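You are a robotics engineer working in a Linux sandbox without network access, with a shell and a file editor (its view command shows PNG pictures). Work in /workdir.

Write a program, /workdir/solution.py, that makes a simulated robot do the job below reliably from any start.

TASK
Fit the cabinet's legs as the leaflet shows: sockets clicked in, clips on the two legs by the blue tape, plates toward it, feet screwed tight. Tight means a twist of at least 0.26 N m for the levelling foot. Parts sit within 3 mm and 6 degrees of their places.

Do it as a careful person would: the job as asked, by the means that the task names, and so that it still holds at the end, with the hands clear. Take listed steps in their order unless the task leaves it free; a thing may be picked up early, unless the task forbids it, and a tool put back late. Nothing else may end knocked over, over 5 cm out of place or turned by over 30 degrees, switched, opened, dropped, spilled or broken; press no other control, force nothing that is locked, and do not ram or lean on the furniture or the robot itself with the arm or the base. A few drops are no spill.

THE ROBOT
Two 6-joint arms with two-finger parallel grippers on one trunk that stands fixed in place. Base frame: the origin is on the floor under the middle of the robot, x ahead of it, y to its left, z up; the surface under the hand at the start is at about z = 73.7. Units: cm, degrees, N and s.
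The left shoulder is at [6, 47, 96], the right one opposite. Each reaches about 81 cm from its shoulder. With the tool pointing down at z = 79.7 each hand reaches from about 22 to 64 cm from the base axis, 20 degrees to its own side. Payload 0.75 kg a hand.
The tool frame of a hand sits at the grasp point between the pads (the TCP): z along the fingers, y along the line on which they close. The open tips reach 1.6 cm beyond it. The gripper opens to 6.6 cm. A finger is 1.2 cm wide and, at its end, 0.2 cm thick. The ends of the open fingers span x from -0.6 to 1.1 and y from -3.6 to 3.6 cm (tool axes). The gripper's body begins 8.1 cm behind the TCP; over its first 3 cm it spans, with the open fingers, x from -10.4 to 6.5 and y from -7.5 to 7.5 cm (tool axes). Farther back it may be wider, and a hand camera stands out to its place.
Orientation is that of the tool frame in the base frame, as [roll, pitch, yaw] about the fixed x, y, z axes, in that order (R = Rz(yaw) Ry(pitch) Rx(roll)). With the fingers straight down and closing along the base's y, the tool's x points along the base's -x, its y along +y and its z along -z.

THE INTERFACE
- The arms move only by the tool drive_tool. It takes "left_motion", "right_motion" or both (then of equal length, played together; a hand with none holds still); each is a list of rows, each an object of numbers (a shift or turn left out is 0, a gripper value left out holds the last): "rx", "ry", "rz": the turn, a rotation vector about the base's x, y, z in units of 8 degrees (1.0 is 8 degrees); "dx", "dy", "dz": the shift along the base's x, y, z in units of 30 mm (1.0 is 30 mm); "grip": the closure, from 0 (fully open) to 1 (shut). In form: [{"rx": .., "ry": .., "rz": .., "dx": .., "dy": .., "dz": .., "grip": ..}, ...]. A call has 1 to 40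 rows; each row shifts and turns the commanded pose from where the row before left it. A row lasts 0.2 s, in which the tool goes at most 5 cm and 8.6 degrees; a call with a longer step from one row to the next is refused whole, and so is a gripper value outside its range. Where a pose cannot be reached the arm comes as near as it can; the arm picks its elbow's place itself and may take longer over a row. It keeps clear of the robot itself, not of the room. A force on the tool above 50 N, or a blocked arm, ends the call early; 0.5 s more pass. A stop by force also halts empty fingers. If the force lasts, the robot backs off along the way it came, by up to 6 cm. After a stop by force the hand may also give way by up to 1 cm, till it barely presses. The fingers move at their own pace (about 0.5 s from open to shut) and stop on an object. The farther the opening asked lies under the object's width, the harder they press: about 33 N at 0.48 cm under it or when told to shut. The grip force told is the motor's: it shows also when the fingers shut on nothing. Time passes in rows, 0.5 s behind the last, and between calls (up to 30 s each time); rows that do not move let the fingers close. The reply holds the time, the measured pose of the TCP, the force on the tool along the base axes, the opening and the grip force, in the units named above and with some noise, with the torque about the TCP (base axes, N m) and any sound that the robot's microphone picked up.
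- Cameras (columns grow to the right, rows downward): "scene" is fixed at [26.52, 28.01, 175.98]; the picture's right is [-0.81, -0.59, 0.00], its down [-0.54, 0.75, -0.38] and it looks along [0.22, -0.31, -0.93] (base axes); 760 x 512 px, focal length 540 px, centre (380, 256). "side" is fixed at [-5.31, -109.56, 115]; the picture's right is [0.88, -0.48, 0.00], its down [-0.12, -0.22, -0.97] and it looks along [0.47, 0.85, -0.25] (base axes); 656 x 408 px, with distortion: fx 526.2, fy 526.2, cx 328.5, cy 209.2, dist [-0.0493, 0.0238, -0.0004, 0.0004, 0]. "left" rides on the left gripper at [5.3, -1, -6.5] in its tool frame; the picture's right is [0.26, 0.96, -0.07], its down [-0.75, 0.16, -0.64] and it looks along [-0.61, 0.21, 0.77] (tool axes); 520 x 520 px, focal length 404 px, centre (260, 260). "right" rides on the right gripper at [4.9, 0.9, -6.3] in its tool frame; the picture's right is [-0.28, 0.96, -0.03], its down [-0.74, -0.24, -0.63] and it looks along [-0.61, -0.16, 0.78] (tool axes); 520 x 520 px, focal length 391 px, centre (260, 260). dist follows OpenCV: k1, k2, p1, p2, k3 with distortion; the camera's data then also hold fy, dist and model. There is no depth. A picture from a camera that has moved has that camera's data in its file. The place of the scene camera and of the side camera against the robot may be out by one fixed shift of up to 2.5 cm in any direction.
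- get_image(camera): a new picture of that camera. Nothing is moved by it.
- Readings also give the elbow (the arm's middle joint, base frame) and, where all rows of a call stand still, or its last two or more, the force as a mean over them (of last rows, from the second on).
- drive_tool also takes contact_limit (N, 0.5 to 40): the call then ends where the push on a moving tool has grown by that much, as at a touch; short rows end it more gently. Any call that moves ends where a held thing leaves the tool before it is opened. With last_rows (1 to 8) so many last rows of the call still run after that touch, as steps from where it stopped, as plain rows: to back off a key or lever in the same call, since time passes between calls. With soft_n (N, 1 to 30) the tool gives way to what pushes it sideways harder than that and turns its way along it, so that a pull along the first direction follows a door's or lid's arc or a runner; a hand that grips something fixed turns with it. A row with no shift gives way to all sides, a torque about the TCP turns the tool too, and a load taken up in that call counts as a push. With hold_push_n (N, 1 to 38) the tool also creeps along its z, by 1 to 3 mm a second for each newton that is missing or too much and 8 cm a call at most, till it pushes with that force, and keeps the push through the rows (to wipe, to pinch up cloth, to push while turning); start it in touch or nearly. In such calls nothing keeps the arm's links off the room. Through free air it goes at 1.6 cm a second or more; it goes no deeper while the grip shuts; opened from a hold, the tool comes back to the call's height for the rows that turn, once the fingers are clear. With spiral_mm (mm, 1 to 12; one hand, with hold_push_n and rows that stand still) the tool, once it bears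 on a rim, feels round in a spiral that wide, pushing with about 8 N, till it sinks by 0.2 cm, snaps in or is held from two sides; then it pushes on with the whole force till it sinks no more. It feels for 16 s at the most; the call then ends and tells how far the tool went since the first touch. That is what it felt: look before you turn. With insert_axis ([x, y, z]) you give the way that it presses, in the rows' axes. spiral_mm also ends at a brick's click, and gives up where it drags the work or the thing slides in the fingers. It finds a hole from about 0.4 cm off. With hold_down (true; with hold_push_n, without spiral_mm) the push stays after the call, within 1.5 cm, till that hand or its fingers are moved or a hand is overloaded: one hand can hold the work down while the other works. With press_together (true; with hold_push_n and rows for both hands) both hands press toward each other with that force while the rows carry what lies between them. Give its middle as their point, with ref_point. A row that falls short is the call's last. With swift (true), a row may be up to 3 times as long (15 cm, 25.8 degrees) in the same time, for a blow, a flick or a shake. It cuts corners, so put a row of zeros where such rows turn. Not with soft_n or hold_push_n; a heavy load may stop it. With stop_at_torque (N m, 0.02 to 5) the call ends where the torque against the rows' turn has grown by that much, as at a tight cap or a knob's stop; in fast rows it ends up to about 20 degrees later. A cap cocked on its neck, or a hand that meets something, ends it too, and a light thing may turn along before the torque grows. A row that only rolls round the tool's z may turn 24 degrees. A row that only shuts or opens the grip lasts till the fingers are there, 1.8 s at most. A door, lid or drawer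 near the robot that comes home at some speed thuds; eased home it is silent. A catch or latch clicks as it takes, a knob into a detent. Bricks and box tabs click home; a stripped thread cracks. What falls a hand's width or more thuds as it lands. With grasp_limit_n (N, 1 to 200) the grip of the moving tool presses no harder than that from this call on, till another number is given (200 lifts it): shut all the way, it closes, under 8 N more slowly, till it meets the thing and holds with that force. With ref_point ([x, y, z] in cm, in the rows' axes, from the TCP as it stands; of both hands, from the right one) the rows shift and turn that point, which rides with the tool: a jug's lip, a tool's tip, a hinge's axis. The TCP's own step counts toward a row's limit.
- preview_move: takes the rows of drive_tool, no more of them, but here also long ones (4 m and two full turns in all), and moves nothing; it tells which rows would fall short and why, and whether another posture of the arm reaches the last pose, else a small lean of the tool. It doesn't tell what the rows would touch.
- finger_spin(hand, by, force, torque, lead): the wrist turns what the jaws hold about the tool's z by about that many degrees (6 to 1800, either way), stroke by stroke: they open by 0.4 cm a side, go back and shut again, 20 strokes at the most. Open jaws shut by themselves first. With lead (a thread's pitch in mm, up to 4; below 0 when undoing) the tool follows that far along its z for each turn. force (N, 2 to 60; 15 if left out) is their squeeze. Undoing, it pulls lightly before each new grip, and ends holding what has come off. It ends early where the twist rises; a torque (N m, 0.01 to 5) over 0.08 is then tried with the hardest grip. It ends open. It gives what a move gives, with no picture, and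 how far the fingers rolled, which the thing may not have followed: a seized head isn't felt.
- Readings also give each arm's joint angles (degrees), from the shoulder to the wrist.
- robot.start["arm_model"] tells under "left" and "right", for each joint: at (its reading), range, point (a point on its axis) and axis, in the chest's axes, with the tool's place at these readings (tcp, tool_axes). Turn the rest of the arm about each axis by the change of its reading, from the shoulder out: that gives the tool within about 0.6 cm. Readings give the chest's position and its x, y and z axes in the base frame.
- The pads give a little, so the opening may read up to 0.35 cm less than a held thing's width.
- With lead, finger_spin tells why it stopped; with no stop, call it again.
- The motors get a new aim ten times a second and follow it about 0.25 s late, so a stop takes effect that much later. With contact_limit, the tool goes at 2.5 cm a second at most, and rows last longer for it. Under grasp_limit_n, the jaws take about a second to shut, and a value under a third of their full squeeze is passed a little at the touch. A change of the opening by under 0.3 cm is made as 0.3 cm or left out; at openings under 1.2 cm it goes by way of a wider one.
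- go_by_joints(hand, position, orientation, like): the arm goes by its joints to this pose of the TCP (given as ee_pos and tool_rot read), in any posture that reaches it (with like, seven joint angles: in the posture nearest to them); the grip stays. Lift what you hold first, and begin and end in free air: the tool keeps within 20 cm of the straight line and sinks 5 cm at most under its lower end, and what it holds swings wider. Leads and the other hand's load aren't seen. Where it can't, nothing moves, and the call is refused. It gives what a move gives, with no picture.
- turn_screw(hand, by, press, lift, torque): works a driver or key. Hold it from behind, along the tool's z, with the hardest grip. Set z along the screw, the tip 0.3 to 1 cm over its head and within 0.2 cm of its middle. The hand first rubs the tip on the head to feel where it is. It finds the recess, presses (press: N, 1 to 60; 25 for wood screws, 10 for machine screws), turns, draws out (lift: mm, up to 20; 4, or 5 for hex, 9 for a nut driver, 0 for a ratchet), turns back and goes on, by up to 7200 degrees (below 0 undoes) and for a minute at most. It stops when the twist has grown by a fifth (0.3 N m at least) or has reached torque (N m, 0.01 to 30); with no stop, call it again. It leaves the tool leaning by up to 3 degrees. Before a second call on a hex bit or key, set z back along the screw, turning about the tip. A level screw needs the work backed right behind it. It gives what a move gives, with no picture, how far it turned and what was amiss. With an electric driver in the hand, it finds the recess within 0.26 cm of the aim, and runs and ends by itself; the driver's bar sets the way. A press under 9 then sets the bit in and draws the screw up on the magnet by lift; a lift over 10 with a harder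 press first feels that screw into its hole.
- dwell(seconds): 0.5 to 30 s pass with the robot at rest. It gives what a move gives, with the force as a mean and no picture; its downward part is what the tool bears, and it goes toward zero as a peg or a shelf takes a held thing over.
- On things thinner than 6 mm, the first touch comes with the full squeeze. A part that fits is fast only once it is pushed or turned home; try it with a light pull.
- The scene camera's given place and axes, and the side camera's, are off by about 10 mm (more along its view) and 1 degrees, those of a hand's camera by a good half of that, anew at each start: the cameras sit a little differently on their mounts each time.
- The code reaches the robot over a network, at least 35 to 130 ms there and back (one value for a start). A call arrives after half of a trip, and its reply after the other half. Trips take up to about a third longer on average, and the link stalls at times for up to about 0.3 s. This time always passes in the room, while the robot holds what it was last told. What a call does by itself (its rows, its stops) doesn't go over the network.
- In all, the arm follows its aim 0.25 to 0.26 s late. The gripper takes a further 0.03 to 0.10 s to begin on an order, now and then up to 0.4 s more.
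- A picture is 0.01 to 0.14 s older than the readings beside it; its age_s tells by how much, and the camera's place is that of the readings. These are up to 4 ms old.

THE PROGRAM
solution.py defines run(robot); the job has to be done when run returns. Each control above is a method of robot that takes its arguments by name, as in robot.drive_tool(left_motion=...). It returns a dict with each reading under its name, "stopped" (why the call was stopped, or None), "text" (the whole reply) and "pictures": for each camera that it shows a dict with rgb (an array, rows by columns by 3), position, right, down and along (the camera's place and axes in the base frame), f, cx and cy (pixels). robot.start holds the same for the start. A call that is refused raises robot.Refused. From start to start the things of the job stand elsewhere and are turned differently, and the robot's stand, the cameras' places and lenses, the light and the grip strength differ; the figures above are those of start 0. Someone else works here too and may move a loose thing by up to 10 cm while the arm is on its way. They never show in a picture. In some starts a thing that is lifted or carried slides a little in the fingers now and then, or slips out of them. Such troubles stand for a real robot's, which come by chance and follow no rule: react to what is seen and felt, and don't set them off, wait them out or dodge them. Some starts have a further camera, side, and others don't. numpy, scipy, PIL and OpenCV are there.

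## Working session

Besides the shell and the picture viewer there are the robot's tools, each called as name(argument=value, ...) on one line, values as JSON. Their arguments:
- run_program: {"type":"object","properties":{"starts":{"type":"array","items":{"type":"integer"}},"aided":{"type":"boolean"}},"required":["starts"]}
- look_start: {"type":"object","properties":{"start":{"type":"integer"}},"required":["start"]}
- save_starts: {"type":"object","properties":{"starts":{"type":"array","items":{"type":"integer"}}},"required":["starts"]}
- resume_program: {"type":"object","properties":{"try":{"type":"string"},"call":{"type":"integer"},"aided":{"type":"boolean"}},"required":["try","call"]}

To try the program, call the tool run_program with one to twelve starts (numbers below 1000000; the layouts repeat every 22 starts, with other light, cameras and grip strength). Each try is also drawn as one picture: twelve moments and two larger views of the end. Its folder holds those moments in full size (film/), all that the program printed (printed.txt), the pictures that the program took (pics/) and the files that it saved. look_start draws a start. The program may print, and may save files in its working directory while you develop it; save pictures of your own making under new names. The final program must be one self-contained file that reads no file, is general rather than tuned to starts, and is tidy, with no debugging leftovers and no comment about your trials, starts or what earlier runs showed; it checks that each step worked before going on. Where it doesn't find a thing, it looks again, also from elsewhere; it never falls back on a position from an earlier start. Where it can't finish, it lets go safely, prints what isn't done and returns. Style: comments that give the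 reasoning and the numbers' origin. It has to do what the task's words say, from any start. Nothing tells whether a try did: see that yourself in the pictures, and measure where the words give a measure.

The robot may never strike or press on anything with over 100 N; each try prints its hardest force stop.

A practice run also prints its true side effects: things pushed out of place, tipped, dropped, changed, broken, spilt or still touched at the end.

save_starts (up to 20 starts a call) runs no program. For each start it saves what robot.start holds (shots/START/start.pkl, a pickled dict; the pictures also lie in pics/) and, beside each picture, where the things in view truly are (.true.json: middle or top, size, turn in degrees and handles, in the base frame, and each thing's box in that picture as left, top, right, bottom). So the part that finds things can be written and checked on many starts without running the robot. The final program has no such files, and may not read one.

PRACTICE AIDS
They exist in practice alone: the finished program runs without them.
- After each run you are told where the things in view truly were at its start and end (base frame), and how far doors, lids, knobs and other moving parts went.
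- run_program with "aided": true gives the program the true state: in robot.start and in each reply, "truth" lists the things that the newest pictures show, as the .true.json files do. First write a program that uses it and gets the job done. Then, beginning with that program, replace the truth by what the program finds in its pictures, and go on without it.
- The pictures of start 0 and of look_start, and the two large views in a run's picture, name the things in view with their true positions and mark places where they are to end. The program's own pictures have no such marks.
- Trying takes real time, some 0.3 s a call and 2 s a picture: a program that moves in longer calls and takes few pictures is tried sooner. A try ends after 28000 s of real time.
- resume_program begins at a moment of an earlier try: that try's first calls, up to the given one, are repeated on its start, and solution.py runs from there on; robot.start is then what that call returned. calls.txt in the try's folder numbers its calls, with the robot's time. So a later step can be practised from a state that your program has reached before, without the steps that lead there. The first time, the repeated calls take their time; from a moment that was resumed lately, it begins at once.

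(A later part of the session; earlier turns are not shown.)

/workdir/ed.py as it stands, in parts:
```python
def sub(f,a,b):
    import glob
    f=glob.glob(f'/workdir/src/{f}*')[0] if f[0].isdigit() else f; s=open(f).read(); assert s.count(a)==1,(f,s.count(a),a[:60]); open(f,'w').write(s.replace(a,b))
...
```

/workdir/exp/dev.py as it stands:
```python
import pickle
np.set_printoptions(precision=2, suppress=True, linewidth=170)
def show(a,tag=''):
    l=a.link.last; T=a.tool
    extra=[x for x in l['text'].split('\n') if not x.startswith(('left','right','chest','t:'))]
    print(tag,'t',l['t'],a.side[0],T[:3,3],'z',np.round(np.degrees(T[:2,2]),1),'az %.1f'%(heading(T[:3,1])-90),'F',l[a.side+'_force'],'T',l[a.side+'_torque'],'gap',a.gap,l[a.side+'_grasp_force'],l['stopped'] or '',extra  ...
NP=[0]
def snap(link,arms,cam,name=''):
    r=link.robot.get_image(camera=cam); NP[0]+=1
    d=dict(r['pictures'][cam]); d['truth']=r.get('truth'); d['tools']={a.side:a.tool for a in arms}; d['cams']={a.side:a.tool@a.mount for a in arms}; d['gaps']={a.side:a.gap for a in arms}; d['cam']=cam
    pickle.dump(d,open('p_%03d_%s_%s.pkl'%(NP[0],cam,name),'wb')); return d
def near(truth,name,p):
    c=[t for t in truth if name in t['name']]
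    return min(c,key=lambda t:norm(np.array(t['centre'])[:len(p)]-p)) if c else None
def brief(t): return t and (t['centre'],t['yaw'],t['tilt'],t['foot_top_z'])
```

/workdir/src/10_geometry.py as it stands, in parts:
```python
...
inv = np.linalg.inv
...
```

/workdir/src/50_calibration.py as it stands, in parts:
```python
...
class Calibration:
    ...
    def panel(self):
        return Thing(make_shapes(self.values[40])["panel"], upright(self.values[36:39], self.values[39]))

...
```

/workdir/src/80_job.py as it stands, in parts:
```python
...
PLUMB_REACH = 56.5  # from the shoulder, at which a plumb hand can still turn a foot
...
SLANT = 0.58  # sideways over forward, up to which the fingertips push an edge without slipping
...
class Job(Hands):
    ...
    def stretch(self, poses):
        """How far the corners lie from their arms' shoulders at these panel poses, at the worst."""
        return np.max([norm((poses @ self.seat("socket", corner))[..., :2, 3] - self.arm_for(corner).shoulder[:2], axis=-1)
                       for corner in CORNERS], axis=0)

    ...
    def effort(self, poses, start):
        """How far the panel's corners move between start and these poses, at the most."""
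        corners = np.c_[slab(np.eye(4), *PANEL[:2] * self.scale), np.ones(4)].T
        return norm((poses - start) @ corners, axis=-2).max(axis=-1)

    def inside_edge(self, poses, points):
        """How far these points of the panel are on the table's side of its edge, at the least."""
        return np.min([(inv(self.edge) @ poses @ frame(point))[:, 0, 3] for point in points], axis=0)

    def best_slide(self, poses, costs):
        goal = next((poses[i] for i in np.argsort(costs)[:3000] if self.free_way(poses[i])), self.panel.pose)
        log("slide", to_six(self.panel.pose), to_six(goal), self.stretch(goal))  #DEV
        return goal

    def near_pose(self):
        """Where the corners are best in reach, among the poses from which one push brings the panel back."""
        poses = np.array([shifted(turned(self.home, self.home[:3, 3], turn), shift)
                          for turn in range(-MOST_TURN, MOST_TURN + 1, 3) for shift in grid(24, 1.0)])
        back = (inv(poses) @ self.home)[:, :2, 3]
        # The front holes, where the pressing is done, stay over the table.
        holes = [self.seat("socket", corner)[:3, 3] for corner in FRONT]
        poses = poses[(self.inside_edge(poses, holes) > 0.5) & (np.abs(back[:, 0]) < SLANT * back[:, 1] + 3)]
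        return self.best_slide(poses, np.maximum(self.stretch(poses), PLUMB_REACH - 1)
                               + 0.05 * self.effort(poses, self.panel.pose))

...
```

```bash
cd /workdir && cat src/50_calibration.py exp/hooks.py build.sh ed.py lg.sh t13.py; cat /tmp/m.py; ls; ls runs 2>/dev/null | tail
```

```text
# ---------------------------------------------------------------------------
# Calibration. The hands truly lie degrees from where they are read, and the parts have under 1 mm
# of play. So each hand looks at the panel from many sides, and one fit finds the arms' errors,
# the panel's pose and the scale of the kit.
# ---------------------------------------------------------------------------

# The spread of an arm's errors: six joint zeros, the camera's seat, the arm's base (shift, turn).
ARM_DOUBT = np.array([1, 1, 1, 3, 3, 2] + [0.5] * 3 + [0.6] * 3 + [0.5] * 3 + [0.8] * 3)
# Each look: the point of the panel (toward the arm's side, toward the back), the hand's turn from
# outward, its lean, the camera's distance. Wide turns and leans tell the wrist's errors apart.
LOOKS = [(2, 0, 0, 0, 42), (8, -2, 0, 0, 30), (9, 0, 60, 0, 28), (9, -4, 130, 0, 26), (9, 0, -60, 0, 28),
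         (9, -4, -130, 0, 26), (10, -6, 0, -12, 24), (0, 0, 0, 30, 34), (9, 4, 35, 25, 28), (9, 4, -35, 25, 28)]


def look_pose(arm, panel, look):
    across, back, turn, lean, distance = look
    target = carry(panel.pose, [-np.sign(arm.shoulder[1]) * across, back, 0])
    pose = arm.looking(leaning(arm.outward(target) + turn, lean), target, distance)
    pose[2, 3] = max(pose[2, 3], panel.place[2] + 16)  # over the legs in their block, whatever the errors
    while arm.slack(pose) < 1.5:
        pose = shifted(pose, -0.5 * toward(arm.outward(pose[:3, 3])))
    return pose


class Calibration:
    def __init__(self, arms, pose, scale):
        self.arms, self.sights = arms, []
        self.first = np.r_[np.zeros(36), pose[:3, 3], yaw_of(pose), scale]
        self.doubt = np.r_[ARM_DOUBT, ARM_DOUBT, 4, 4, 2, 3, 0.03]
        self.values = self.first

    @property
    def panel(self):
        return Thing(make_shapes(self.values[40])["panel"], upright(self.values[36:39], self.values[39]))

    def add(self, arm, view, fit):
        """Takes in a sight of the panel, as sure as its fit, but no surer than an arm repeats itself."""
        spread = inv(fit.weight + 0.01 * np.eye(6)) + np.diag([0.03] * 3 + [0.05] * 3) ** 2
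        self.sights.append((arm, arm.q, inv(view.pose) @ fit.pose, fit.thing.shape.scale,
                            np.linalg.cholesky(inv(spread)).T))
        self.values = least_squares(self.misses, self.values, x_scale=self.doubt, loss="soft_l1", f_scale=3.0,
                                    max_nfev=12).x
        self.misses(self.values)

    def misses(self, values):
        """Sets the arms to these values and tells how badly the sights then agree."""
        for arm, errors in zip(self.arms, values[:36].reshape(2, 18)):
            arm.zero, arm.mount = errors[:6], arm.bracket @ from_six(errors[6:12])
            arm.base = frame(arm.shoulder) @ from_six(errors[12:]) @ frame(-arm.shoulder)
        panel, misses = upright(values[36:39], values[39]), [(values - self.first) / self.doubt]
        for arm, q, seen, scale, weight in self.sights:
            seen = frame(seen[:3, 3] * values[40] / scale, seen[:3, :3])
            misses.append(weight @ to_six(inv(arm.base @ arm.forward(q + arm.zero) @ arm.mount @ seen) @ panel))
        return np.concatenate(misses)




import pickle, time
np.set_printoptions(precision=2, suppress=True, linewidth=400)
DEV = dict(n=0, truth=None, link=None, view=None, t0=time.time())
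KIND={'leg socket':'socket','cabinet leg':'leg','kick board clip':'clip','levelling foot':'foot','cabinet floor panel':'panel','leg block':'leg block','socket block':'socket block'}
def fmt(x):
    if isinstance(x, Fit):
        if DEV['view'] is not None and hasattr(x,'debug'): DEV['fits'].append(x.debug)
        return 'sup %.2f/%d' % (x.support, x.count)
    if isinstance(x, Arm):
        T=x.tool; DEV['tool']=T
        return '%s%s az %.0f ln %.0f sl %.1f Fz %.0f Tz %.2f gap %.2f' % (x.side[0], fmt(T[:3,3]), wrap(heading(T[:3,1])-90), 180-tilt_of(T), x.slack(T), x.reading('force')[2], x.reading('torque')[2], x.gap)
    if isinstance(x, Thing):
        s='%s%s y%.0f t%.1f' % (x.kind, fmt(x.place), yaw_of(x.pose), tilt_of(x.pose))
        c=[t for t in DEV['truth'] or [] if KIND.get(t['name'])==x.kind]
        if c:
            mid=carry(x.pose,[0,-.42*x.shape.scale*(x.kind=='clip'),(x.shape.height-x.shape.stem)/2-(BOARDS[x.kind][2]/2*x.shape.scale if x.kind in BOARDS else 0)])
            t=min(c,key=lambda t:norm(t['centre']-mid)); s+=' (err%s y%.0f T%d)'%(fmt(mid-t['centre']),wrap(yaw_of(x.pose)-t['yaw'],x.shape.period or 1),t['tilt'])
        return s
    if isinstance(x, np.ndarray):
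        if x.shape==(4,4): return 'off'+fmt(DEV['tool'][:3,3]-x[:3,3])+' goal az %.0f ln %.0f'%(wrap(heading(x[:3,1])-90),180-tilt_of(x))
        return '['+' '.join('%.2f'%v for v in x.ravel())+']'
    if isinstance(x, float): return '%.2f'%x
    return str(x)
LOG=open('log.txt','w')
def log(*a):
    LOG.write('%4.0f #%d c%d %s\n'%(DEV['link'].last['t'] if DEV['link'] else 0, DEV['n'], DEV.get('calls',0), ' '.join(fmt(x) for x in a))); LOG.flush()
def _flush():
    v=DEV['view']
    if v is not None: pickle.dump(dict(v,fits=DEV['fits']),open('p_%03d.pkl'%DEV['n'],'wb'))
def _picture(self, camera):
    _flush()
    r=self.robot.get_image(camera=camera); DEV['n']+=1; DEV['calls']=DEV.get('calls',0)+1; DEV['truth']=r.get('truth'); p=r['pictures'][camera]; job=DEV['job']
    d=dict(p); d['rgb']=cv2.imencode('.png',p['rgb'])[1]; a={a.side:a for a in job.arms}.get(camera)
    d.update(cam=camera,truth=DEV['truth'],pose=a.tool@a.mount if a else job.scene_pose,tool=a and a.tool,gap=a and a.gap,load=a and a.load and (a.load.kind,a.load.pose),scale=job.panel and job.scale,
             things=job.panel and [(t.kind,t.pose,t.sunk) for t in job.boards+job.parts()])
    DEV['view']=d; DEV['fits']=[]
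    return p
Link.picture=_picture
_call=Link.call
def _call2(self,control,**k):
    DEV['calls']=DEV.get('calls',0)+1; r=_call(self,control,**k)
    ex=[x for x in r['text'].split('\n') if not x.startswith(('left','right','chest','t:')) and 'snap' not in x and 'torque grew' not in x]
    if ex: log('  !!',ex)
    return r
Link.call=_call2
_init=Job.__init__
STATE=None
class _Proxy:
    def __init__(s,robot):
        s._r=robot; first=dict(STATE['start']); first['pictures']={k:dict(p,rgb=np.zeros(p['rgb'],np.uint8)) for k,p in first['pictures'].items()}; s.start=first
    def __getattr__(s,k): return getattr(s._r,k)
def _init2(self,robot):
    _init(self,_Proxy(robot) if STATE else robot); DEV['job']=self; DEV['link']=self.link
    if not STATE: return
    self.link.call('dwell',seconds=.5); self.shapes=make_shapes(STATE['scale']); self.scene_pose=STATE['scene_pose']
    if 'values' in STATE:
        v=STATE['values']; Calibration(self.arms,np.eye(4),1).misses(v); self.home=upright(v[36:39],v[39]); x,y=STATE['edge']; self.edge=upright(toward(y)*x/toward(y)[0]+UP*(v[38]-1.8*v[40]),y)
    else:
        self.home,self.edge=STATE['home'],STATE['edge']
        for a,s in zip(self.arms,STATE['arms']): a.zero,a.base,a.mount,a.trim=s
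    for kind,pose,sunk in STATE['things']:
        t=Thing(self.shapes[kind],pose,sunk)
        if kind=='panel': self.panel=t
        elif kind in BOARDS: self.blocks[kind]=t
        else:
            local=inv(self.panel.pose)@pose; c=[c for c in CORNERS if norm((local-self.seat(kind,c))[:2,3])<1.5]
            if c: self.fitted[c[0]][kind]=t.at(local)
            else: self.loose.append(t)
    self.done=STATE.get('done') or {(k,c) for c in CORNERS for k in self.fitted[c]}
    for a in self.arms: a.jump(a.tool)
    if Job.work is _work0: self.work=self.assemble
_work0=Job.work
_attempt=Job.attempt
def _attempt2(self,*a,**k):
    if self.edge is not None:
        s=dict(self.link.robot.start); s.pop('truth',0); s['pictures']={k:dict(p,rgb=np.shape(p['rgb'])) for k,p in s['pictures'].items()}
        pickle.dump(dict(start=s,scale=self.scale,scene_pose=self.scene_pose,done=self.done,home=getattr(self,'home',None),edge=self.edge,arms=[(a.zero,a.base,a.mount,a.trim) for a in self.arms],
          things=[(t.kind,t.pose,t.sunk) for t in self.boards+self.parts()]),open('s_%d.pkl'%DEV.get('calls',0),'wb'))
    return _attempt(self,*a,**k)
Job.attempt=_attempt2
Job.__init__=_init2
_print=print
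def print(*a): _print(*a); log('PRINT',*a); DEV['troubles']=DEV.get('troubles',0)+1; assert DEV['troubles']<=MAX_TROUBLES
MAX_TROUBLES=5
_run=run
def run(robot):
    try: _run(robot)
    except AssertionError: pass
    except Exception:
        import traceback; log(traceback.format_exc()); _print('CRASH')
    finally: _flush(); log('real',time.time()-DEV['t0'],'cpu',time.process_time())
#!/bin/bash
# build.sh dev|final
cd /workdir
if [ "$1" = final ]; then cat src/*.py | grep -v '#DEV' > solution.py; else cat src/*.py exp/hooks.py $2 > solution.py; fi
python3 -m py_compile solution.py
def sub(f,a,b):
    import glob
    f=glob.glob(f'/workdir/src/{f}*')[0] if f[0].isdigit() else f; s=open(f).read(); assert s.count(a)==1,(f,s.count(a),a[:60]); open(f,'w').write(s.replace(a,b))
def span(f,a,z,b):
    """replace from a up to (not including) z"""
    import glob
    f=glob.glob(f'/workdir/src/{f}*')[0] if f[0].isdigit() else f; s=open(f).read(); assert s.count(a)==1,(f,s.count(a),a[:60]); i=s.index(a); j=s.index(z,i+1) if z else len(s); open(f,'w').write(s[:i]+b+s[j:])
#!/bin/bash
# lg.sh run from_pattern count
f=$(ls -d runs/$1* | head -1)/log.txt
grep -A${3:-30} -m1 -- "$2" $f | grep -v '  block \|survey' | sed 's/ goal az.*ln [0-9]*//; s/ sl [0-9.-]*//' | cut -c1-${4:-150}
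"""layouts as Job objects, from truth"""
from t5 import *
import types,dev
def layout(s):
    f=f'/tmp/lay{s}.pkl'
    if not os.path.exists(f):
        v,S,P,T,sc=scene(s); allp=[Thing(S[KIND[k]],true_pose(t,S)) for k in KIND if k!='cabinet floor panel' for t in T.get(k,[])]; B=[]
        for n in ('socket block','leg block'):
            B.append(find_block(v,Thing(S[n],frame(UP*(P[2,3]-1.8*sc+BOARDS[n][2]*sc))),[p for p in allp if HOMES.get(p.kind)==n],allp))
        pickle.dump((sc,P,table_edge(v,P[2,3]-1.8*sc,Thing(S['panel'],P)),[(t.kind,t.pose) for t in allp+B]),open(f,'wb'))
    sc,P,E,L=pickle.load(open(f,'rb')); j=Job(types.SimpleNamespace(start=start(s))); S=j.shapes=make_shapes(sc); j.panel=Thing(S['panel'],P); j.edge=E; j.home=P
    j.blocks={k:Thing(S[k],p) for k,p in L if k in BOARDS}; j.loose=[Thing(S[k],p,k!='clip') for k,p in L if k not in BOARDS]
    return j
if __name__=='__main__':
  for s in range(22):
    j=layout(s); H=j.home; poses=j.poses_nearby(); rel=inv(poses)@H; base=np.maximum(j.stretch(poses),PLUMB_REACH-1)+.05*j.effort(poses,H)
    turn=np.degrees(np.arctan2(rel[:,1,0],rel[:,0,0])); o=[]
    for ok in (True,(abs(turn)<26),(abs(turn)<26)&(abs(rel[:,0,3])<3.5)):
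        c=np.where(ok,base,np.inf); g=next(poses[i] for i in np.argsort(c) if j.free_way(poses[i])); r=inv(g)@H
        o.append('%.1f d(%5.1f %4.1f %3.0f) oh %4.1f'%(j.stretch(g),r[0,3],r[1,3],yaw_of(r),-carry(inv(j.edge),slab(g,*PANEL[:2]*j.scale))[:,0].min()))
    print('%2d'%s,H[:2,3].round(),'%4.0f'%yaw_of(H),'in %4.1f'%carry(inv(j.edge),slab(H,*PANEL[:2]*j.scale))[:,0].min(),' | '.join(o))
import sys; sys.path.insert(0,'/workdir')
from t13 import *
for s in range(22):
    j=layout(s); H=j.home; g=j.near_pose(); j.loose=[]; j.note_panel(g)
    for k,c in PLAN: j.fitted[c][k]=Thing(j.shapes[k],j.seat(k,c))
    j.survey=lambda:0; G=[]; bs=j.best_slide; j.best_slide=lambda *a:(G.append(bs(*a)),G[0])[1]
    def fly(a,p,*_): raise Trouble('%s lean %.0f'%(a.side,180-tilt_of(p)))
    j.travel=fly
    try: j.put_back()
    except Trouble as e: print('%2d'%s,'%.1f'%j.stretch(g),to_six(inv(H)@G[0])[[0,1,5]].round(),e,end=' | ' if s%2==0 else '\n')
__pycache__
base0.py
base1.py
build.sh
cal6.py
calfit.py
calstudy.py
dev.py
ed.py
exp
kp.py
lg.sh
mkresume.py
mont.py
mp.py
pics
pv.py
runs
sag.py
shots
solution.py
src
start0
t1.py
t10.py
t11.py
t12.py
t13.py
t2.py
t3.py
t4.py
t5.py
t6.py
t7.py
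t8.py
t9.py
tools.py
v
015_start20
015_start3
015_start8
016_start15
016_start20
016_start8
017_start15
018_start15
018_start20
018_start8
```

```bash
cd /workdir && python3 - <<'E'
from ed import *
sub('80','''        """Where the corners are best in reach, among the poses from which one push brings the panel back."""''','''        """Where the corners are best in reach, and from where one push brings the panel back."""''')
sub('80','''        back = (inv(poses) @ self.home)[:, :2, 3]
''','')
sub('80','''        poses = poses[(self.inside_edge(poses, holes) > 0.5) & (np.abs(back[:, 0]) < SLANT * back[:, 1] + 3)]
        return self.best_slide(poses, np.maximum(self.stretch(poses), PLUMB_REACH - 1)
                               + 0.05 * self.effort(poses, self.panel.pose))''','''        poses = poses[self.inside_edge(poses, holes) > 0.5]
        back = (inv(poses) @ self.home)[:, :2, 3]
        astray = np.maximum(np.abs(back[:, 0]) - SLANT * back[:, 1], 0)
        return self.best_slide(poses, np.maximum(self.stretch(poses), PLUMB_REACH - 1) + (astray / 3) ** 3
                               + 0.05 * self.effort(poses, self.panel.pose))''')
E
./build.sh dev && cat dev.py t5.py | head -80 && timeout 550 python3 /tmp/m.py
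```

```text
import glob,pickle,sys,time,os
from tools import start,truth,mont
exec(''.join(open(f).read() for f in sorted(glob.glob('/workdir/src/*.py'))))
def log(*a): pass
np.set_printoptions(precision=2,suppress=True,linewidth=170)
KIND={'leg socket':'socket','cabinet leg':'leg','kick board clip':'clip','levelling foot':'foot','cabinet floor panel':'panel'}
def true_pose(t,shapes):
    sh=shapes[KIND[t['name']]]; c=np.array(t['centre'],float); sc=shapes['leg'].waist/3.2
    if sh.name=='panel': return upright(c+UP*.9*sc,t['yaw'])
    c[2]-=(sh.height-sh.stem)/2
    if sh.name=='clip': c+=rot_z(t['yaw'])@[0,.45*sc,0]
    return upright(c,t['yaw'])
def draw(view,fits,text='',k=1):
    im=view.rgb[:,:,::-1].astype(np.uint8).copy(); im=(255*(im/255.)**.7).astype(np.uint8)
    m=view.mask(view.cover).astype(np.uint8); cs,_=cv2.findContours(1-m,cv2.RETR_LIST,cv2.CHAIN_APPROX_SIMPLE); cv2.drawContours(im,cs,-1,(255,255,0),1)
    im=cv2.resize(im,None,fx=k,fy=k,interpolation=cv2.INTER_CUBIC)
    for f in fits:
        if hasattr(f,'debug'):
            px,n,off,found,miss,_=f.debug
            for p,ok,ms in zip(px,found,miss): cv2.circle(im,tuple(np.round(((p+.5)*k-.5)*16).astype(int).tolist()),18,(0,255,0) if ok and abs(ms)<1.3 else (0,160,255) if ok else (0,0,255),-1,cv2.LINE_AA,4)
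    cv2.putText(im,text,(3,20),0,.6,(0,0,255),2); return im
from dev import *
def scene(s):
    p=start(s)['pictures']['scene']; T=truth(s); v=View(p,camera_pose(p)); pan=T['cabinet floor panel'][0]; sc=(pan['size'][0]+pan['size'][1])/67; S=make_shapes(sc); P=true_pose(pan,S)
    f=f'v/scene{s}.npy'
    if not os.path.exists(f):
        pose,scale=panel_by_its_tape(v); eye=v.pose[:3,3]
        F=Fit(v,Thing(S['panel'],frame(eye+(pose[:3,3]-eye)*sc/scale,pose[:3,:3])),(3,3,3,1,1,1),(4,3,2,2)); np.save(f,P@inv(F.pose)@v.pose)
    v.pose=np.load(f); return v,S,P,T,sc
if __name__=='__main__':
  ims=[];cl=[]
  for s in range(26):
    v,S,P,T,sc=scene(s); z=P[2,3]-1.8*sc; E=table_edge(v,z,Thing(S['panel'],P))
    X,Y=np.meshgrid(np.arange(48,18,-.25),np.arange(48,-48,-.25),indexing='ij')
    u=v.project(np.stack([X,Y,X*0+z],-1)).astype(np.float32); im=cv2.remap(v.rgb[:,:,::-1].astype(np.uint8),u[...,0],u[...,1],1)
    for y in range(-45,46,5):
        q=carry(E,[0,y,0]); cv2.circle(im,(int((48-q[1])*4),int((48-q[0])*4)),1,(0,0,255),-1)
    cv2.putText(im,str(s),(3,20),0,.7,(0,0,255),2); ims.append(im)
    for t in T['kick board clip'][:1]:
        c=v.project(true_pose(t,S)[:3,3]+UP); cl.append(cv2.resize(cv2.getRectSubPix(v.rgb[:,:,::-1].astype(np.uint8),(40,40),tuple(c.tolist())),None,fx=3,fy=3,interpolation=cv2.INTER_NEAREST))
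  ims+=[np.hstack(cl[i:i+3]) for i in range(0,18,3)]
  mont(ims,'v/a.png',4,1)
 0 55.5 [  0.   0. -24.] left lean 6 |  1 57.3 [-0.  0. 24.] left lean 12
 2 57.6 [-0. -0. 24.] right lean 6 |  3 58.6 [  1.  -0. -21.] left lean 36
 4 55.6 [0. 0. 3.] right lean 0 |  5 57.8 [1. 0. 6.] left lean 36
 6 56.1 [ 1.  0. -3.] left lean 36 |  7 56.5 [-0. -0.  3.] left lean 0
 8 60.4 [-0. -0. -3.] right lean 30 |  9 55.4 [-0.  0. -3.] right lean 6
10 55.8 [ 0. -0.  9.] left lean 0 | 11 57.0 [0. 1. 9.] left lean 36
12 54.9 [0. 0. 0.] right lean 36 | 13 56.6 [ 0.  0. -0.] left lean 0
14 59.8 [-0.  4. -9.] left lean 36 | 15 55.0 [ 0.  0. 15.] left lean 36
16 57.9 [  0.  -0. -18.] right lean 6 | 17 55.4 [0. 0. 0.] right lean 0
18 56.8 [-0.  0.  3.] left lean 0 | 19 56.4 [0. 0. 6.] left lean 36
20 60.6 [ 2.  3. 24.] left lean 36 | 21 55.2 [-0.  1. -0.] left lean 30
```

run_program(starts=[42,25,36,23,22,27], aided=true)

```text
start 42: the program ran to its end; ended at 1816 s after 1043 calls; force stops 0; side effects: none; picture: runs/019_start42/film.png
truly, at the start (base frame, cm): cabinet floor panel middle [55.8, 5.8, 74.5], turned -126.0 degrees; cabinet leg middle [45.6, -30.3, 78.4], turned 76.0 degrees; kick board clip middle [44.5, 36.5, 74.5], turned -95.0 degrees; cabinet leg middle [53.3, -32.2, 78.4], turned -18.0 degrees; kick board clip middle [45.7, 29.4, 74.5], turned -110.0 degrees; cabinet leg middle [60.9, -34.1, 78.4], turned -103.0 degrees; cabinet leg middle [68.6, -36.0, 78.4], turned 76.0 degrees; leg socket middle [65.5, 42.4, 76.0], turned -130.0 degrees; levelling foot middle [43.7, -37.9, 75.6], turned -134.0 degrees; leg socket middle [60.0, 35.8, 76.0], turned -130.0 degrees; levelling foot middle [51.4, -39.8, 75.6], turned -83.0 degrees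; leg socket middle [72.1, 36.9, 76.0], turned -130.0 degrees; levelling foot middle [59.0, -41.7, 75.6], turned -142.0 degrees; leg socket middle [66.5, 30.3, 76.0], turned -130.0 degrees; levelling foot middle [66.7, -43.6, 75.6], turned 109.0 degrees
truly, at the end (base frame, cm): cabinet floor panel middle [41.1, -2.0, 74.5], turned -103.0 degrees; cabinet leg middle [46.7, -16.4, 80.6], turned 76.0 degrees; kick board clip middle [29.6, -12.6, 78.8], turned -104.0 degrees; cabinet leg middle [30.0, -12.7, 80.6], turned -13.0 degrees; kick board clip middle [35.2, 12.5, 78.7], turned -96.0 degrees; cabinet leg middle [35.6, 12.4, 80.6], turned -15.0 degrees; cabinet leg middle [52.3, 8.7, 80.6], turned 165.0 degrees; leg socket middle [52.3, 8.7, 76.0], turned -103.0 degrees; levelling foot middle [46.7, -16.4, 85.0], turned -51.0 degrees; leg socket middle [35.6, 12.4, 76.0], turned -103.0 degrees; levelling foot middle [30.0, -12.7, 85.0], turned 26.0 degrees; leg socket middle [30.0, -12.7, 76.0], turned -103.0 degrees; levelling foot middle [35.6, 12.4, 85.0], turned -14.0 degrees; leg socket middle [46.7, -16.4, 76.0], turned -103.0 degrees; levelling foot middle [52.3, 8.7, 85.0], turned -118.0 degrees; leg block middle [55.7, -37.0, 74.6], turned -104.0 degrees
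front left leg: the leg doesn't go in
front left clip: the clip doesn't sit right
putting the panel back: the panel doesn't go back
putting the panel back: the panel doesn't go back
putting the panel back: the panel isn't where it was
putting the panel back: the panel isn't where it was

start 25: the program ran to its end; ended at 1074 s after 705 calls; force stops 0; side effects: lg foot3 is still touched; picture: runs/019_start25/film.png
truly, at the start (base frame, cm): cabinet floor panel middle [53.7, 11.2, 75.7], turned -83.0 degrees; cabinet leg middle [42.7, -16.8, 79.5], turned 74.0 degrees; kick board clip middle [42.5, 54.6, 75.7], turned -74.0 degrees; cabinet leg middle [50.0, -19.0, 79.5], turned -18.0 degrees; kick board clip middle [42.2, 38.9, 75.7], turned -156.0 degrees; cabinet leg middle [57.4, -21.1, 79.5], turned -111.0 degrees; cabinet leg middle [64.8, -23.2, 79.5], turned -110.0 degrees; leg socket middle [55.1, 47.7, 77.2], turned -66.0 degrees; levelling foot middle [40.6, -24.1, 76.8], turned -145.0 degrees; leg socket middle [58.4, 40.1, 77.2], turned -66.0 degrees; levelling foot middle [47.9, -26.2, 76.8], turned -30.0 degrees; leg socket middle [62.7, 51.0, 77.2], turned -66.0 degrees; levelling foot middle [55.3, -28.4, 76.8], turned -93.0 degrees; leg socket middle [66.0, 43.4, 77.2], turned -66.0 degrees; levelling foot middle [62.6, -30.5, 76.8], turned -152.0 degrees; leg block middle [52.6, -23.8, 75.9], turned -106.0 degrees
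truly, at the end (base frame, cm): cabinet floor panel middle [42.7, 7.8, 75.7], turned -107.0 degrees; cabinet leg middle [47.0, -6.6, 81.6], turned 71.0 degrees; kick board clip middle [38.1, 22.4, 79.8], turned -107.0 degrees; cabinet leg middle [31.1, -1.7, 81.6], turned -19.0 degrees; kick board clip middle [30.8, -1.6, 79.8], turned -108.0 degrees; cabinet leg middle [38.4, 22.2, 81.6], turned -107.0 degrees; cabinet leg middle [54.3, 17.3, 81.6], turned -18.0 degrees; leg socket middle [47.0, -6.6, 77.2], turned -107.0 degrees; levelling foot middle [47.0, -6.6, 85.9], turned -56.0 degrees; leg socket middle [38.4, 22.2, 77.2], turned -107.0 degrees; levelling foot middle [31.1, -1.7, 85.9], turned 71.0 degrees; leg socket middle [54.3, 17.3, 77.2], turned -107.0 degrees; levelling foot middle [55.2, -28.3, 76.8], turned -93.0 degrees; leg socket middle [31.1, -1.7, 77.2], turned -107.0 degrees; levelling foot middle [23.8, -50.7, 98.3], turned -171.0 degrees; socket block middle [60.6, 45.6, 75.7], turned -67.0 degrees
back left foot: there is no place to stand the foot
back left foot: there is no place to stand the foot
back left foot: there is no place to stand the foot
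back left foot: there is no place to stand the foot
back left foot: there is no place to stand the foot
back left foot: there is no place to stand the foot

start 36: the program ran to its end; ended at 1251 s after 839 calls; force stops 0; side effects: the hand isn't clear of lg foot3; picture: runs/019_start36/film.png
truly, at the start (base frame, cm): cabinet floor panel middle [49.5, 10.9, 74.7], turned -96.0 degrees; cabinet leg middle [46.2, -16.9, 78.7], turned 67.0 degrees; kick board clip middle [37.3, 45.3, 74.7], turned -84.0 degrees; cabinet leg middle [53.6, -20.0, 78.7], turned 67.0 degrees; kick board clip middle [43.7, 40.0, 74.7], turned -119.0 degrees; cabinet leg middle [61.1, -23.1, 78.7], turned 71.0 degrees; cabinet leg middle [68.5, -26.1, 78.7], turned 154.0 degrees; leg socket middle [59.8, 52.1, 76.3], turned -100.0 degrees; levelling foot middle [43.2, -24.2, 75.9], turned 95.0 degrees; leg socket middle [58.3, 43.5, 76.3], turned -100.0 degrees; levelling foot middle [50.6, -27.3, 75.9], turned -125.0 degrees; leg socket middle [68.4, 50.6, 76.3], turned -100.0 degrees; levelling foot middle [58.0, -30.4, 75.9], turned -128.0 degrees; leg socket middle [66.9, 42.0, 76.3], turned -100.0 degrees; levelling foot middle [65.4, -33.5, 75.9], turned 111.0 degrees
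truly, at the end (base frame, cm): cabinet floor panel middle [43.4, 8.0, 74.7], turned -107.0 degrees; cabinet leg middle [31.3, -2.0, 81.0], turned 72.0 degrees; kick board clip middle [38.5, 23.2, 79.1], turned -107.0 degrees; cabinet leg middle [48.0, -7.1, 81.0], turned 72.0 degrees; kick board clip middle [30.9, -1.9, 79.1], turned -107.0 degrees; cabinet leg middle [38.9, 23.1, 81.0], turned 73.0 degrees; cabinet leg middle [55.6, 18.0, 81.0], turned 162.0 degrees; leg socket middle [55.6, 18.0, 76.3], turned -107.0 degrees; levelling foot middle [43.1, -24.3, 75.9], turned 95.0 degrees; leg socket middle [38.9, 23.0, 76.3], turned -107.0 degrees; levelling foot middle [31.3, -2.0, 85.4], turned -21.0 degrees; leg socket middle [31.3, -2.0, 76.3], turned -107.0 degrees; levelling foot middle [48.0, -7.1, 85.4], turned -35.0 degrees; leg socket middle [48.0, -7.1, 76.3], turned -107.0 degrees; levelling foot middle [55.6, 18.0, 86.4], turned -20.0 degrees; leaflet middle [84.0, 7.8, 86.7], turned -74.0 degrees
front right socket: the panel isn't where it was
back left foot: the fingers missed the foot
back left foot: the fingers don't get round the foot
back left foot: the fingers don't get round the foot
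back left foot: the fingers don't get round the foot
back left foot: the fingers don't get round the foot

start 23: the program ran to its end; ended at 1556 s after 897 calls; force stops 0; side effects: none; picture: runs/019_start23/film.png
truly, at the start (base frame, cm): cabinet floor panel middle [53.5, -4.0, 74.0], turned -122.0 degrees; cabinet leg middle [43.3, -31.7, 77.9], turned 87.0 degrees; kick board clip middle [43.9, 37.4, 74.0], turned -76.0 degrees; cabinet leg middle [50.9, -32.1, 77.9], turned 1.0 degrees; kick board clip middle [43.9, 23.7, 74.0], turned -144.0 degrees; cabinet leg middle [58.6, -32.5, 77.9], turned 87.0 degrees; cabinet leg middle [66.3, -32.9, 77.9], turned 87.0 degrees; leg socket middle [62.3, 39.4, 75.6], turned -126.0 degrees; levelling foot middle [42.8, -39.3, 75.1], turned -41.0 degrees; leg socket middle [57.4, 32.7, 75.6], turned -126.0 degrees; levelling foot middle [50.5, -39.7, 75.1], turned -113.0 degrees; leg socket middle [69.0, 34.5, 75.6], turned -126.0 degrees; levelling foot middle [58.2, -40.1, 75.1], turned -56.0 degrees; leg socket middle [64.1, 27.8, 75.6], turned -126.0 degrees; levelling foot middle [65.9, -40.5, 75.1], turned 76.0 degrees; leg block middle [54.5, -36.2, 74.2], turned -93.0 degrees
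truly, at the end (base frame, cm): cabinet floor panel middle [54.6, -1.6, 74.0], turned -98.0 degrees; cabinet leg middle [61.0, -15.1, 80.0], turned 82.0 degrees; kick board clip middle [47.8, 11.8, 78.2], turned -78.0 degrees; cabinet leg middle [48.1, 12.0, 80.0], turned -8.0 degrees; kick board clip middle [44.3, -12.5, 78.2], turned -121.0 degrees; cabinet leg middle [44.6, -12.8, 80.0], turned 172.0 degrees; cabinet leg middle [64.5, 9.6, 80.0], turned 172.0 degrees; leg socket middle [64.6, 9.7, 75.6], turned -98.0 degrees; levelling foot middle [44.6, -12.8, 84.2], turned -177.0 degrees; leg socket middle [48.1, 12.0, 75.6], turned -98.0 degrees; levelling foot middle [61.0, -15.1, 84.2], turned 86.0 degrees; leg socket middle [44.6, -12.8, 75.6], turned -98.0 degrees; levelling foot middle [48.1, 12.0, 84.2], turned -176.0 degrees; leg socket middle [61.1, -15.1, 75.6], turned -98.0 degrees; levelling foot middle [64.5, 9.6, 84.2], turned -56.0 degrees; leg block middle [54.5, -36.2, 74.2], turned -93.0 degrees
back right leg: the panel isn't where it was
All legs are fitted.

start 22: the program ran to its end; ended at 1332 s after 778 calls; force stops 0; side effects: none; picture: runs/019_start22/film.png
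truly, at the start (base frame, cm): cabinet floor panel middle [55.0, 3.6, 74.5], turned -70.0 degrees; cabinet leg middle [34.9, -31.0, 78.4], turned 88.0 degrees; kick board clip middle [44.6, 37.3, 74.5], turned -89.0 degrees; cabinet leg middle [42.6, -31.3, 78.4], turned 88.0 degrees; kick board clip middle [46.3, 27.2, 74.5], turned -111.0 degrees; cabinet leg middle [50.3, -31.5, 78.4], turned 88.0 degrees; cabinet leg middle [58.0, -31.8, 78.4], turned 88.0 degrees; leg socket middle [60.4, 39.2, 76.1], turned -77.0 degrees; levelling foot middle [34.6, -38.6, 75.6], turned -67.0 degrees; leg socket middle [62.3, 31.1, 76.1], turned -77.0 degrees; levelling foot middle [42.3, -38.9, 75.6], turned -47.0 degrees; leg socket middle [68.5, 41.1, 76.1], turned -77.0 degrees; levelling foot middle [50.0, -39.1, 75.6], turned -81.0 degrees; leg socket middle [70.4, 33.0, 76.1], turned -77.0 degrees; levelling foot middle [57.7, -39.4, 75.6], turned 53.0 degrees; leg block middle [46.3, -35.3, 74.7], turned -92.0 degrees
truly, at the end (base frame, cm): cabinet floor panel middle [55.8, 3.8, 74.5], turned -92.0 degrees; cabinet leg middle [63.6, -9.1, 80.5], turned 88.0 degrees; kick board clip middle [47.5, 16.5, 78.7], turned -88.0 degrees; cabinet leg middle [46.9, -8.4, 80.5], turned 88.0 degrees; kick board clip middle [46.6, -8.3, 78.7], turned -96.0 degrees; cabinet leg middle [48.0, 16.6, 80.5], turned 178.0 degrees; cabinet leg middle [64.7, 15.9, 80.5], turned 178.0 degrees; leg socket middle [48.0, 16.6, 76.1], turned -92.0 degrees; levelling foot middle [64.7, 15.9, 84.8], turned 139.0 degrees; leg socket middle [64.7, 16.0, 76.1], turned -92.0 degrees; levelling foot middle [48.0, 16.6, 84.8], turned 160.0 degrees; leg socket middle [63.7, -9.1, 76.1],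 turned -92.0 degrees; levelling foot middle [63.6, -9.1, 84.8], turned 93.0 degrees; leg socket middle [47.0, -8.4, 76.1], turned -92.0 degrees; levelling foot middle [46.9, -8.4, 84.8], turned -117.0 degrees; leg block middle [46.2, -35.3, 74.7], turned -92.0 degrees
All legs are fitted.

start 27: the program ran to its end; ended at 1337 s after 745 calls; force stops 0; side effects: lg foot0 is still touched; picture: runs/019_start27/film.png
truly, at the start (base frame, cm): cabinet floor panel middle [53.0, 11.2, 74.0], turned -110.0 degrees; cabinet leg middle [37.6, -22.7, 78.1], turned -81.0 degrees; kick board clip middle [41.3, 50.2, 74.0], turned -63.0 degrees; cabinet leg middle [45.6, -21.6, 78.1], turned 98.0 degrees; kick board clip middle [39.6, 36.9, 74.0], turned -133.0 degrees; cabinet leg middle [53.6, -20.5, 78.1], turned -169.0 degrees; cabinet leg middle [61.7, -19.4, 78.1], turned 4.0 degrees; leg socket middle [51.5, 48.8, 75.6], turned -97.0 degrees; levelling foot middle [38.7, -30.6, 75.2], turned 55.0 degrees; leg socket middle [50.4, 40.1, 75.6], turned -97.0 degrees; levelling foot middle [46.7, -29.5, 75.2], turned 7.0 degrees; leg socket middle [60.2, 47.7, 75.6], turned -97.0 degrees; levelling foot middle [54.7, -28.4, 75.2], turned -145.0 degrees; leg socket middle [59.1, 39.0, 75.6], turned -97.0 degrees; levelling foot middle [62.8, -27.3, 75.2], turned 95.0 degrees; leg block middle [50.2, -25.1, 74.2], turned -82.0 degrees
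truly, at the end (base frame, cm): cabinet floor panel middle [42.6, 7.1, 74.0], turned -104.0 degrees; cabinet leg middle [47.7, -7.9, 80.3], turned -103.0 degrees; kick board clip middle [37.0, 22.2, 78.4], turned -104.0 degrees; cabinet leg middle [37.3, 22.1, 80.3], turned 166.0 degrees; kick board clip middle [30.5, -3.4, 78.4], turned -103.0 degrees; cabinet leg middle [30.8, -3.4, 80.3], turned -106.0 degrees; cabinet leg middle [54.4, 17.8, 80.4], turned 76.0 degrees; leg socket middle [30.8, -3.4, 75.6], turned -104.0 degrees; levelling foot middle [24.1, -50.1, 97.1], turned 25.0 degrees; leg socket middle [37.4, 22.1, 75.6], turned -104.0 degrees; levelling foot middle [30.8, -3.4, 84.8], turned 119.0 degrees; leg socket middle [47.8, -7.8, 75.6], turned -104.0 degrees; levelling foot middle [47.7, -7.9, 84.8], turned -50.0 degrees; leg socket middle [54.4, 17.7, 75.7], turned -104.0 degrees; levelling foot middle [54.5, 17.8, 84.8], turned -148.0 degrees; socket block middle [55.4, 44.0, 74.0], turned -97.0 degrees
front left foot: there is no place to stand the foot
front left foot: there is no place to stand the foot
front left foot: there is no place to stand the foot
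front left foot: there is no place to stand the foot
front left foot: there is no place to stand the foot
front left foot: there is no place to stand the foot
```

```bash
cd /workdir && for r in 23 22 42; do echo "=== $r"; grep -n 'seat.*clip' runs/019_start$r/log.txt | cut -c1-200; ./lg.sh 019_start$r "== putting" 40 200; done
```

```text
=== 23
181: 624 #63 c445   seat sup 0.95/95 [0.09 -0.06 -0.03 -0.41 -0.04 0.93] clip[33.61 14.22 77.23] y-98 t0.4 (err[-0.47 -0.13 -0.11] y-0 T0)
212: 707 #68 c508   seat sup 0.92/74 [-0.05 -0.09 -0.00 -0.77 -0.32 0.35] clip[29.70 -10.42 77.25] y-99 t0.7 (err[-0.57 -0.16 -0.09] y-1 T0)
1530 #84 c887 == putting the panel back 0
1534 #85 c889 slide [39.76 0.77 74.78 -0.00 -0.00 -99.17] [53.10 -4.43 74.78 -0.00 -0.00 -99.17] 70.14
1540 #86 c891   panel sup 1.00/112 sup 1.00/19 sup 1.00/41 [0.03 -0.01 0.01 -0.00 -0.04 -0.07] panel[39.75 0.74 74.78] y-99 t0.0 (err[-0.55 -0.26 -0.05] y-0 T0)
1548 #86 c893   shoved l[40.32 0.91 76.09] az -9 ln 6 Fz 2 Tz 0.01 gap 6.55 off[0.78 0.13 0.40]
1556 #87 c897 slide [54.02 -1.84 74.78 -0.00 -0.00 -98.28] [54.02 -1.84 74.78 -0.00 -0.00 -98.28] 69.21
1556 #87 c897 == clearing the hands 0
1556 #87 c897 PRINT All legs are fitted.
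1556 #87 c897 real 2874.18 cpu 37.84
=== 22
179: 553 #60 c388   seat sup 0.88/68 [0.06 0.08 0.03 -0.54 -0.01 1.15] clip[33.28 15.10 77.73] y-91 t0.3 (err[0.09 0.31 -0.11] y1 T0)
207: 627 #65 c442   seat sup 0.93/100 [-0.09 -0.03 -0.03 -0.54 -0.44 0.47] clip[32.18 -10.10 77.58] y-92 t0.6 (err[0.29 0.01 -0.26] y0 T0)
1306 #81 c767 == putting the panel back 0
1310 #82 c769 slide [40.92 2.06 75.22 -0.00 -0.00 -93.74] [55.09 4.14 75.22 -0.00 -0.00 -93.74] 68.23
1315 #83 c771   panel sup 1.00/91 sup 1.00/39 sup 1.00/29 [0.00 -0.01 0.07 -0.03 -0.04 0.01] panel[40.91 2.06 75.29] y-94 t0.0 (err[0.21 0.26 -0.05] y0 T0)
1324 #83 c774   shoved l[42.04 3.22 76.36] az -2 ln 6 Fz 4 Tz 0.04 gap 6.57 off[1.40 1.16 0.16]
1332 #84 c778 slide [56.04 4.11 75.22 -0.00 -0.00 -92.03] [56.04 4.11 75.22 -0.00 -0.00 -92.03] 69.46
1332 #84 c778 == clearing the hands 0
1332 #84 c778 PRINT All legs are fitted.
1332 #84 c778 real 2060.82 cpu 30.34
=== 42
215: 696 #66 c481   seat sup 0.86/42 [-0.02 -0.04 -0.15 0.20 -0.29 4.27] clip[35.12 12.58 77.74] y-97 t0.3 (err[-0.28 0.13 -0.07] y1 T0)
222: 709 #68 c489   seat sup 0.93/44 [-0.03 -0.06 -0.13 -0.03 -0.06 -3.01] clip[35.12 12.60 77.79] y-104 t0.3 (err[-0.27 0.20 -0.03] y-6 T0)
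227: 728 #69 c504   seat sup 0.95/41 [-0.02 -0.01 -0.12 0.02 0.10 -2.69] clip[35.16 12.58 77.78] y-104 t0.2 (err[-0.33 0.28 -0.04] y-9 T0)
259: 809 #74 c565   seat sup 0.97/86 [0.17 0.05 0.02 -0.40 0.29 0.15] clip[30.21 -12.74 77.89] y-101 t0.4 (err[-0.18 0.33 -0.03] y0 T1)
1515 #90 c918 == putting the panel back 0
1519 #91 c920 slide [40.82 -1.77 75.30 -0.00 -0.00 -102.51] [56.22 3.01 75.30 -0.00 -0.00 -102.51] 69.82
1525 #92 c922   panel sup 1.00/62 sup 0.98/62 sup 1.00/21 [0.01 0.02 -0.02 0.08 -0.08 0.12] panel[40.83 -1.79 75.28] y-102 t0.1 (err[-0.27 0.21 -0.07] y1 T0)
1536 #92 c927   shoved l[42.63 0.77 80.47] az -10 ln 37 Fz 2 Tz 0.11 gap 6.59 off[3.25 2.47 4.63]
1544 #93 c931 slide [40.82 -1.77 75.30 -0.00 -0.00 -102.51] [56.22 3.01 75.30 -0.00 -0.00 -102.51] 69.82
1551 #94 c933   panel sup 1.00/48 sup 0.00/2 sup 1.00/19 [-0.01 0.16 -0.02 -0.12 -0.06 -0.17] panel[40.98 -1.79 75.28] y-103 t0.1 (err[-0.13 0.21 -0.08] y0 T0)
1564 #94 c938   shoved l[43.05 0.97 80.36] az -10 ln 37 Fz 3 Tz 0.10 gap 6.59 off[3.53 2.67 4.52]
1571 #95 c942 slide [40.82 -1.77 75.30 -0.00 -0.00 -102.50] [56.22 3.01 75.30 -0.00 -0.00 -102.50] 69.82
1579 #96 c944   panel sup 1.00/47 sup 0.00/1 sup 1.00/18 [-0.02 0.17 -0.02 -0.08 -0.05 -0.17] panel[40.99 -1.79 75.28] y-103 t0.1 (err[-0.11 0.21 -0.07] y0 T0)
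1592 #96 c949   shoved l[42.98 1.23 79.94] az -10 ln 37 Fz 3 Tz 0.09 gap 6.59 off[3.44 2.94 4.10]
1600 #97 c953 slide [40.82 -1.77 75.30 -0.00 -0.00 -102.50] [56.22 3.01 75.30 -0.00 -0.00 -102.50] 69.82
1609 #98 c955   panel sup 1.00/45 sup 1.00/18 [0.00 0.15 -0.02 -0.09 -0.07 -0.14] panel[40.96 -1.80 75.28] y-103 t0.1 (err[-0.14 0.20 -0.08] y0 T0)
1622 #98 c960   shoved l[42.99 1.24 80.04] az -11 ln 37 Fz 2 Tz -0.03 gap 6.59 off[3.49 2.96 4.20]
1626 #98 c962 PRINT putting the panel back: the panel doesn't go back
1626 #98 c962 == putting the panel back 1
1639 #100 c970 slide [40.82 -1.77 75.30 -0.00 -0.00 -102.50] [56.22 3.01 75.30 -0.00 -0.00 -102.50] 69.82
1648 #101 c972   panel sup 1.00/45 sup 1.00/14 [-0.01 0.13 -0.03 -0.11 -0.07 -0.19] panel[40.95 -1.79 75.27] y-103 t0.1 (err[-0.15 0.21 -0.08] y0 T0)
1661 #101 c977   shoved l[43.08 1.40 80.18] az -10 ln 37 Fz 3 Tz 0.16 gap 6.59 off[3.58 3.10 4.34]
1669 #102 c981 slide [40.82 -1.77 75.30 -0.00 -0.00 -102.50] [56.22 3.01 75.30 -0.00 -0.00 -102.50] 69.82
1679 #103 c983   panel sup 1.00/43 sup 0.00/5 sup 1.00/14 [-0.01 0.16 -0.02 -0.11 -0.03 -0.18] panel[40.97 -1.80 75.28] y-103 t0.1 (err[-0.13 0.20 -0.08] y0 T0)
```

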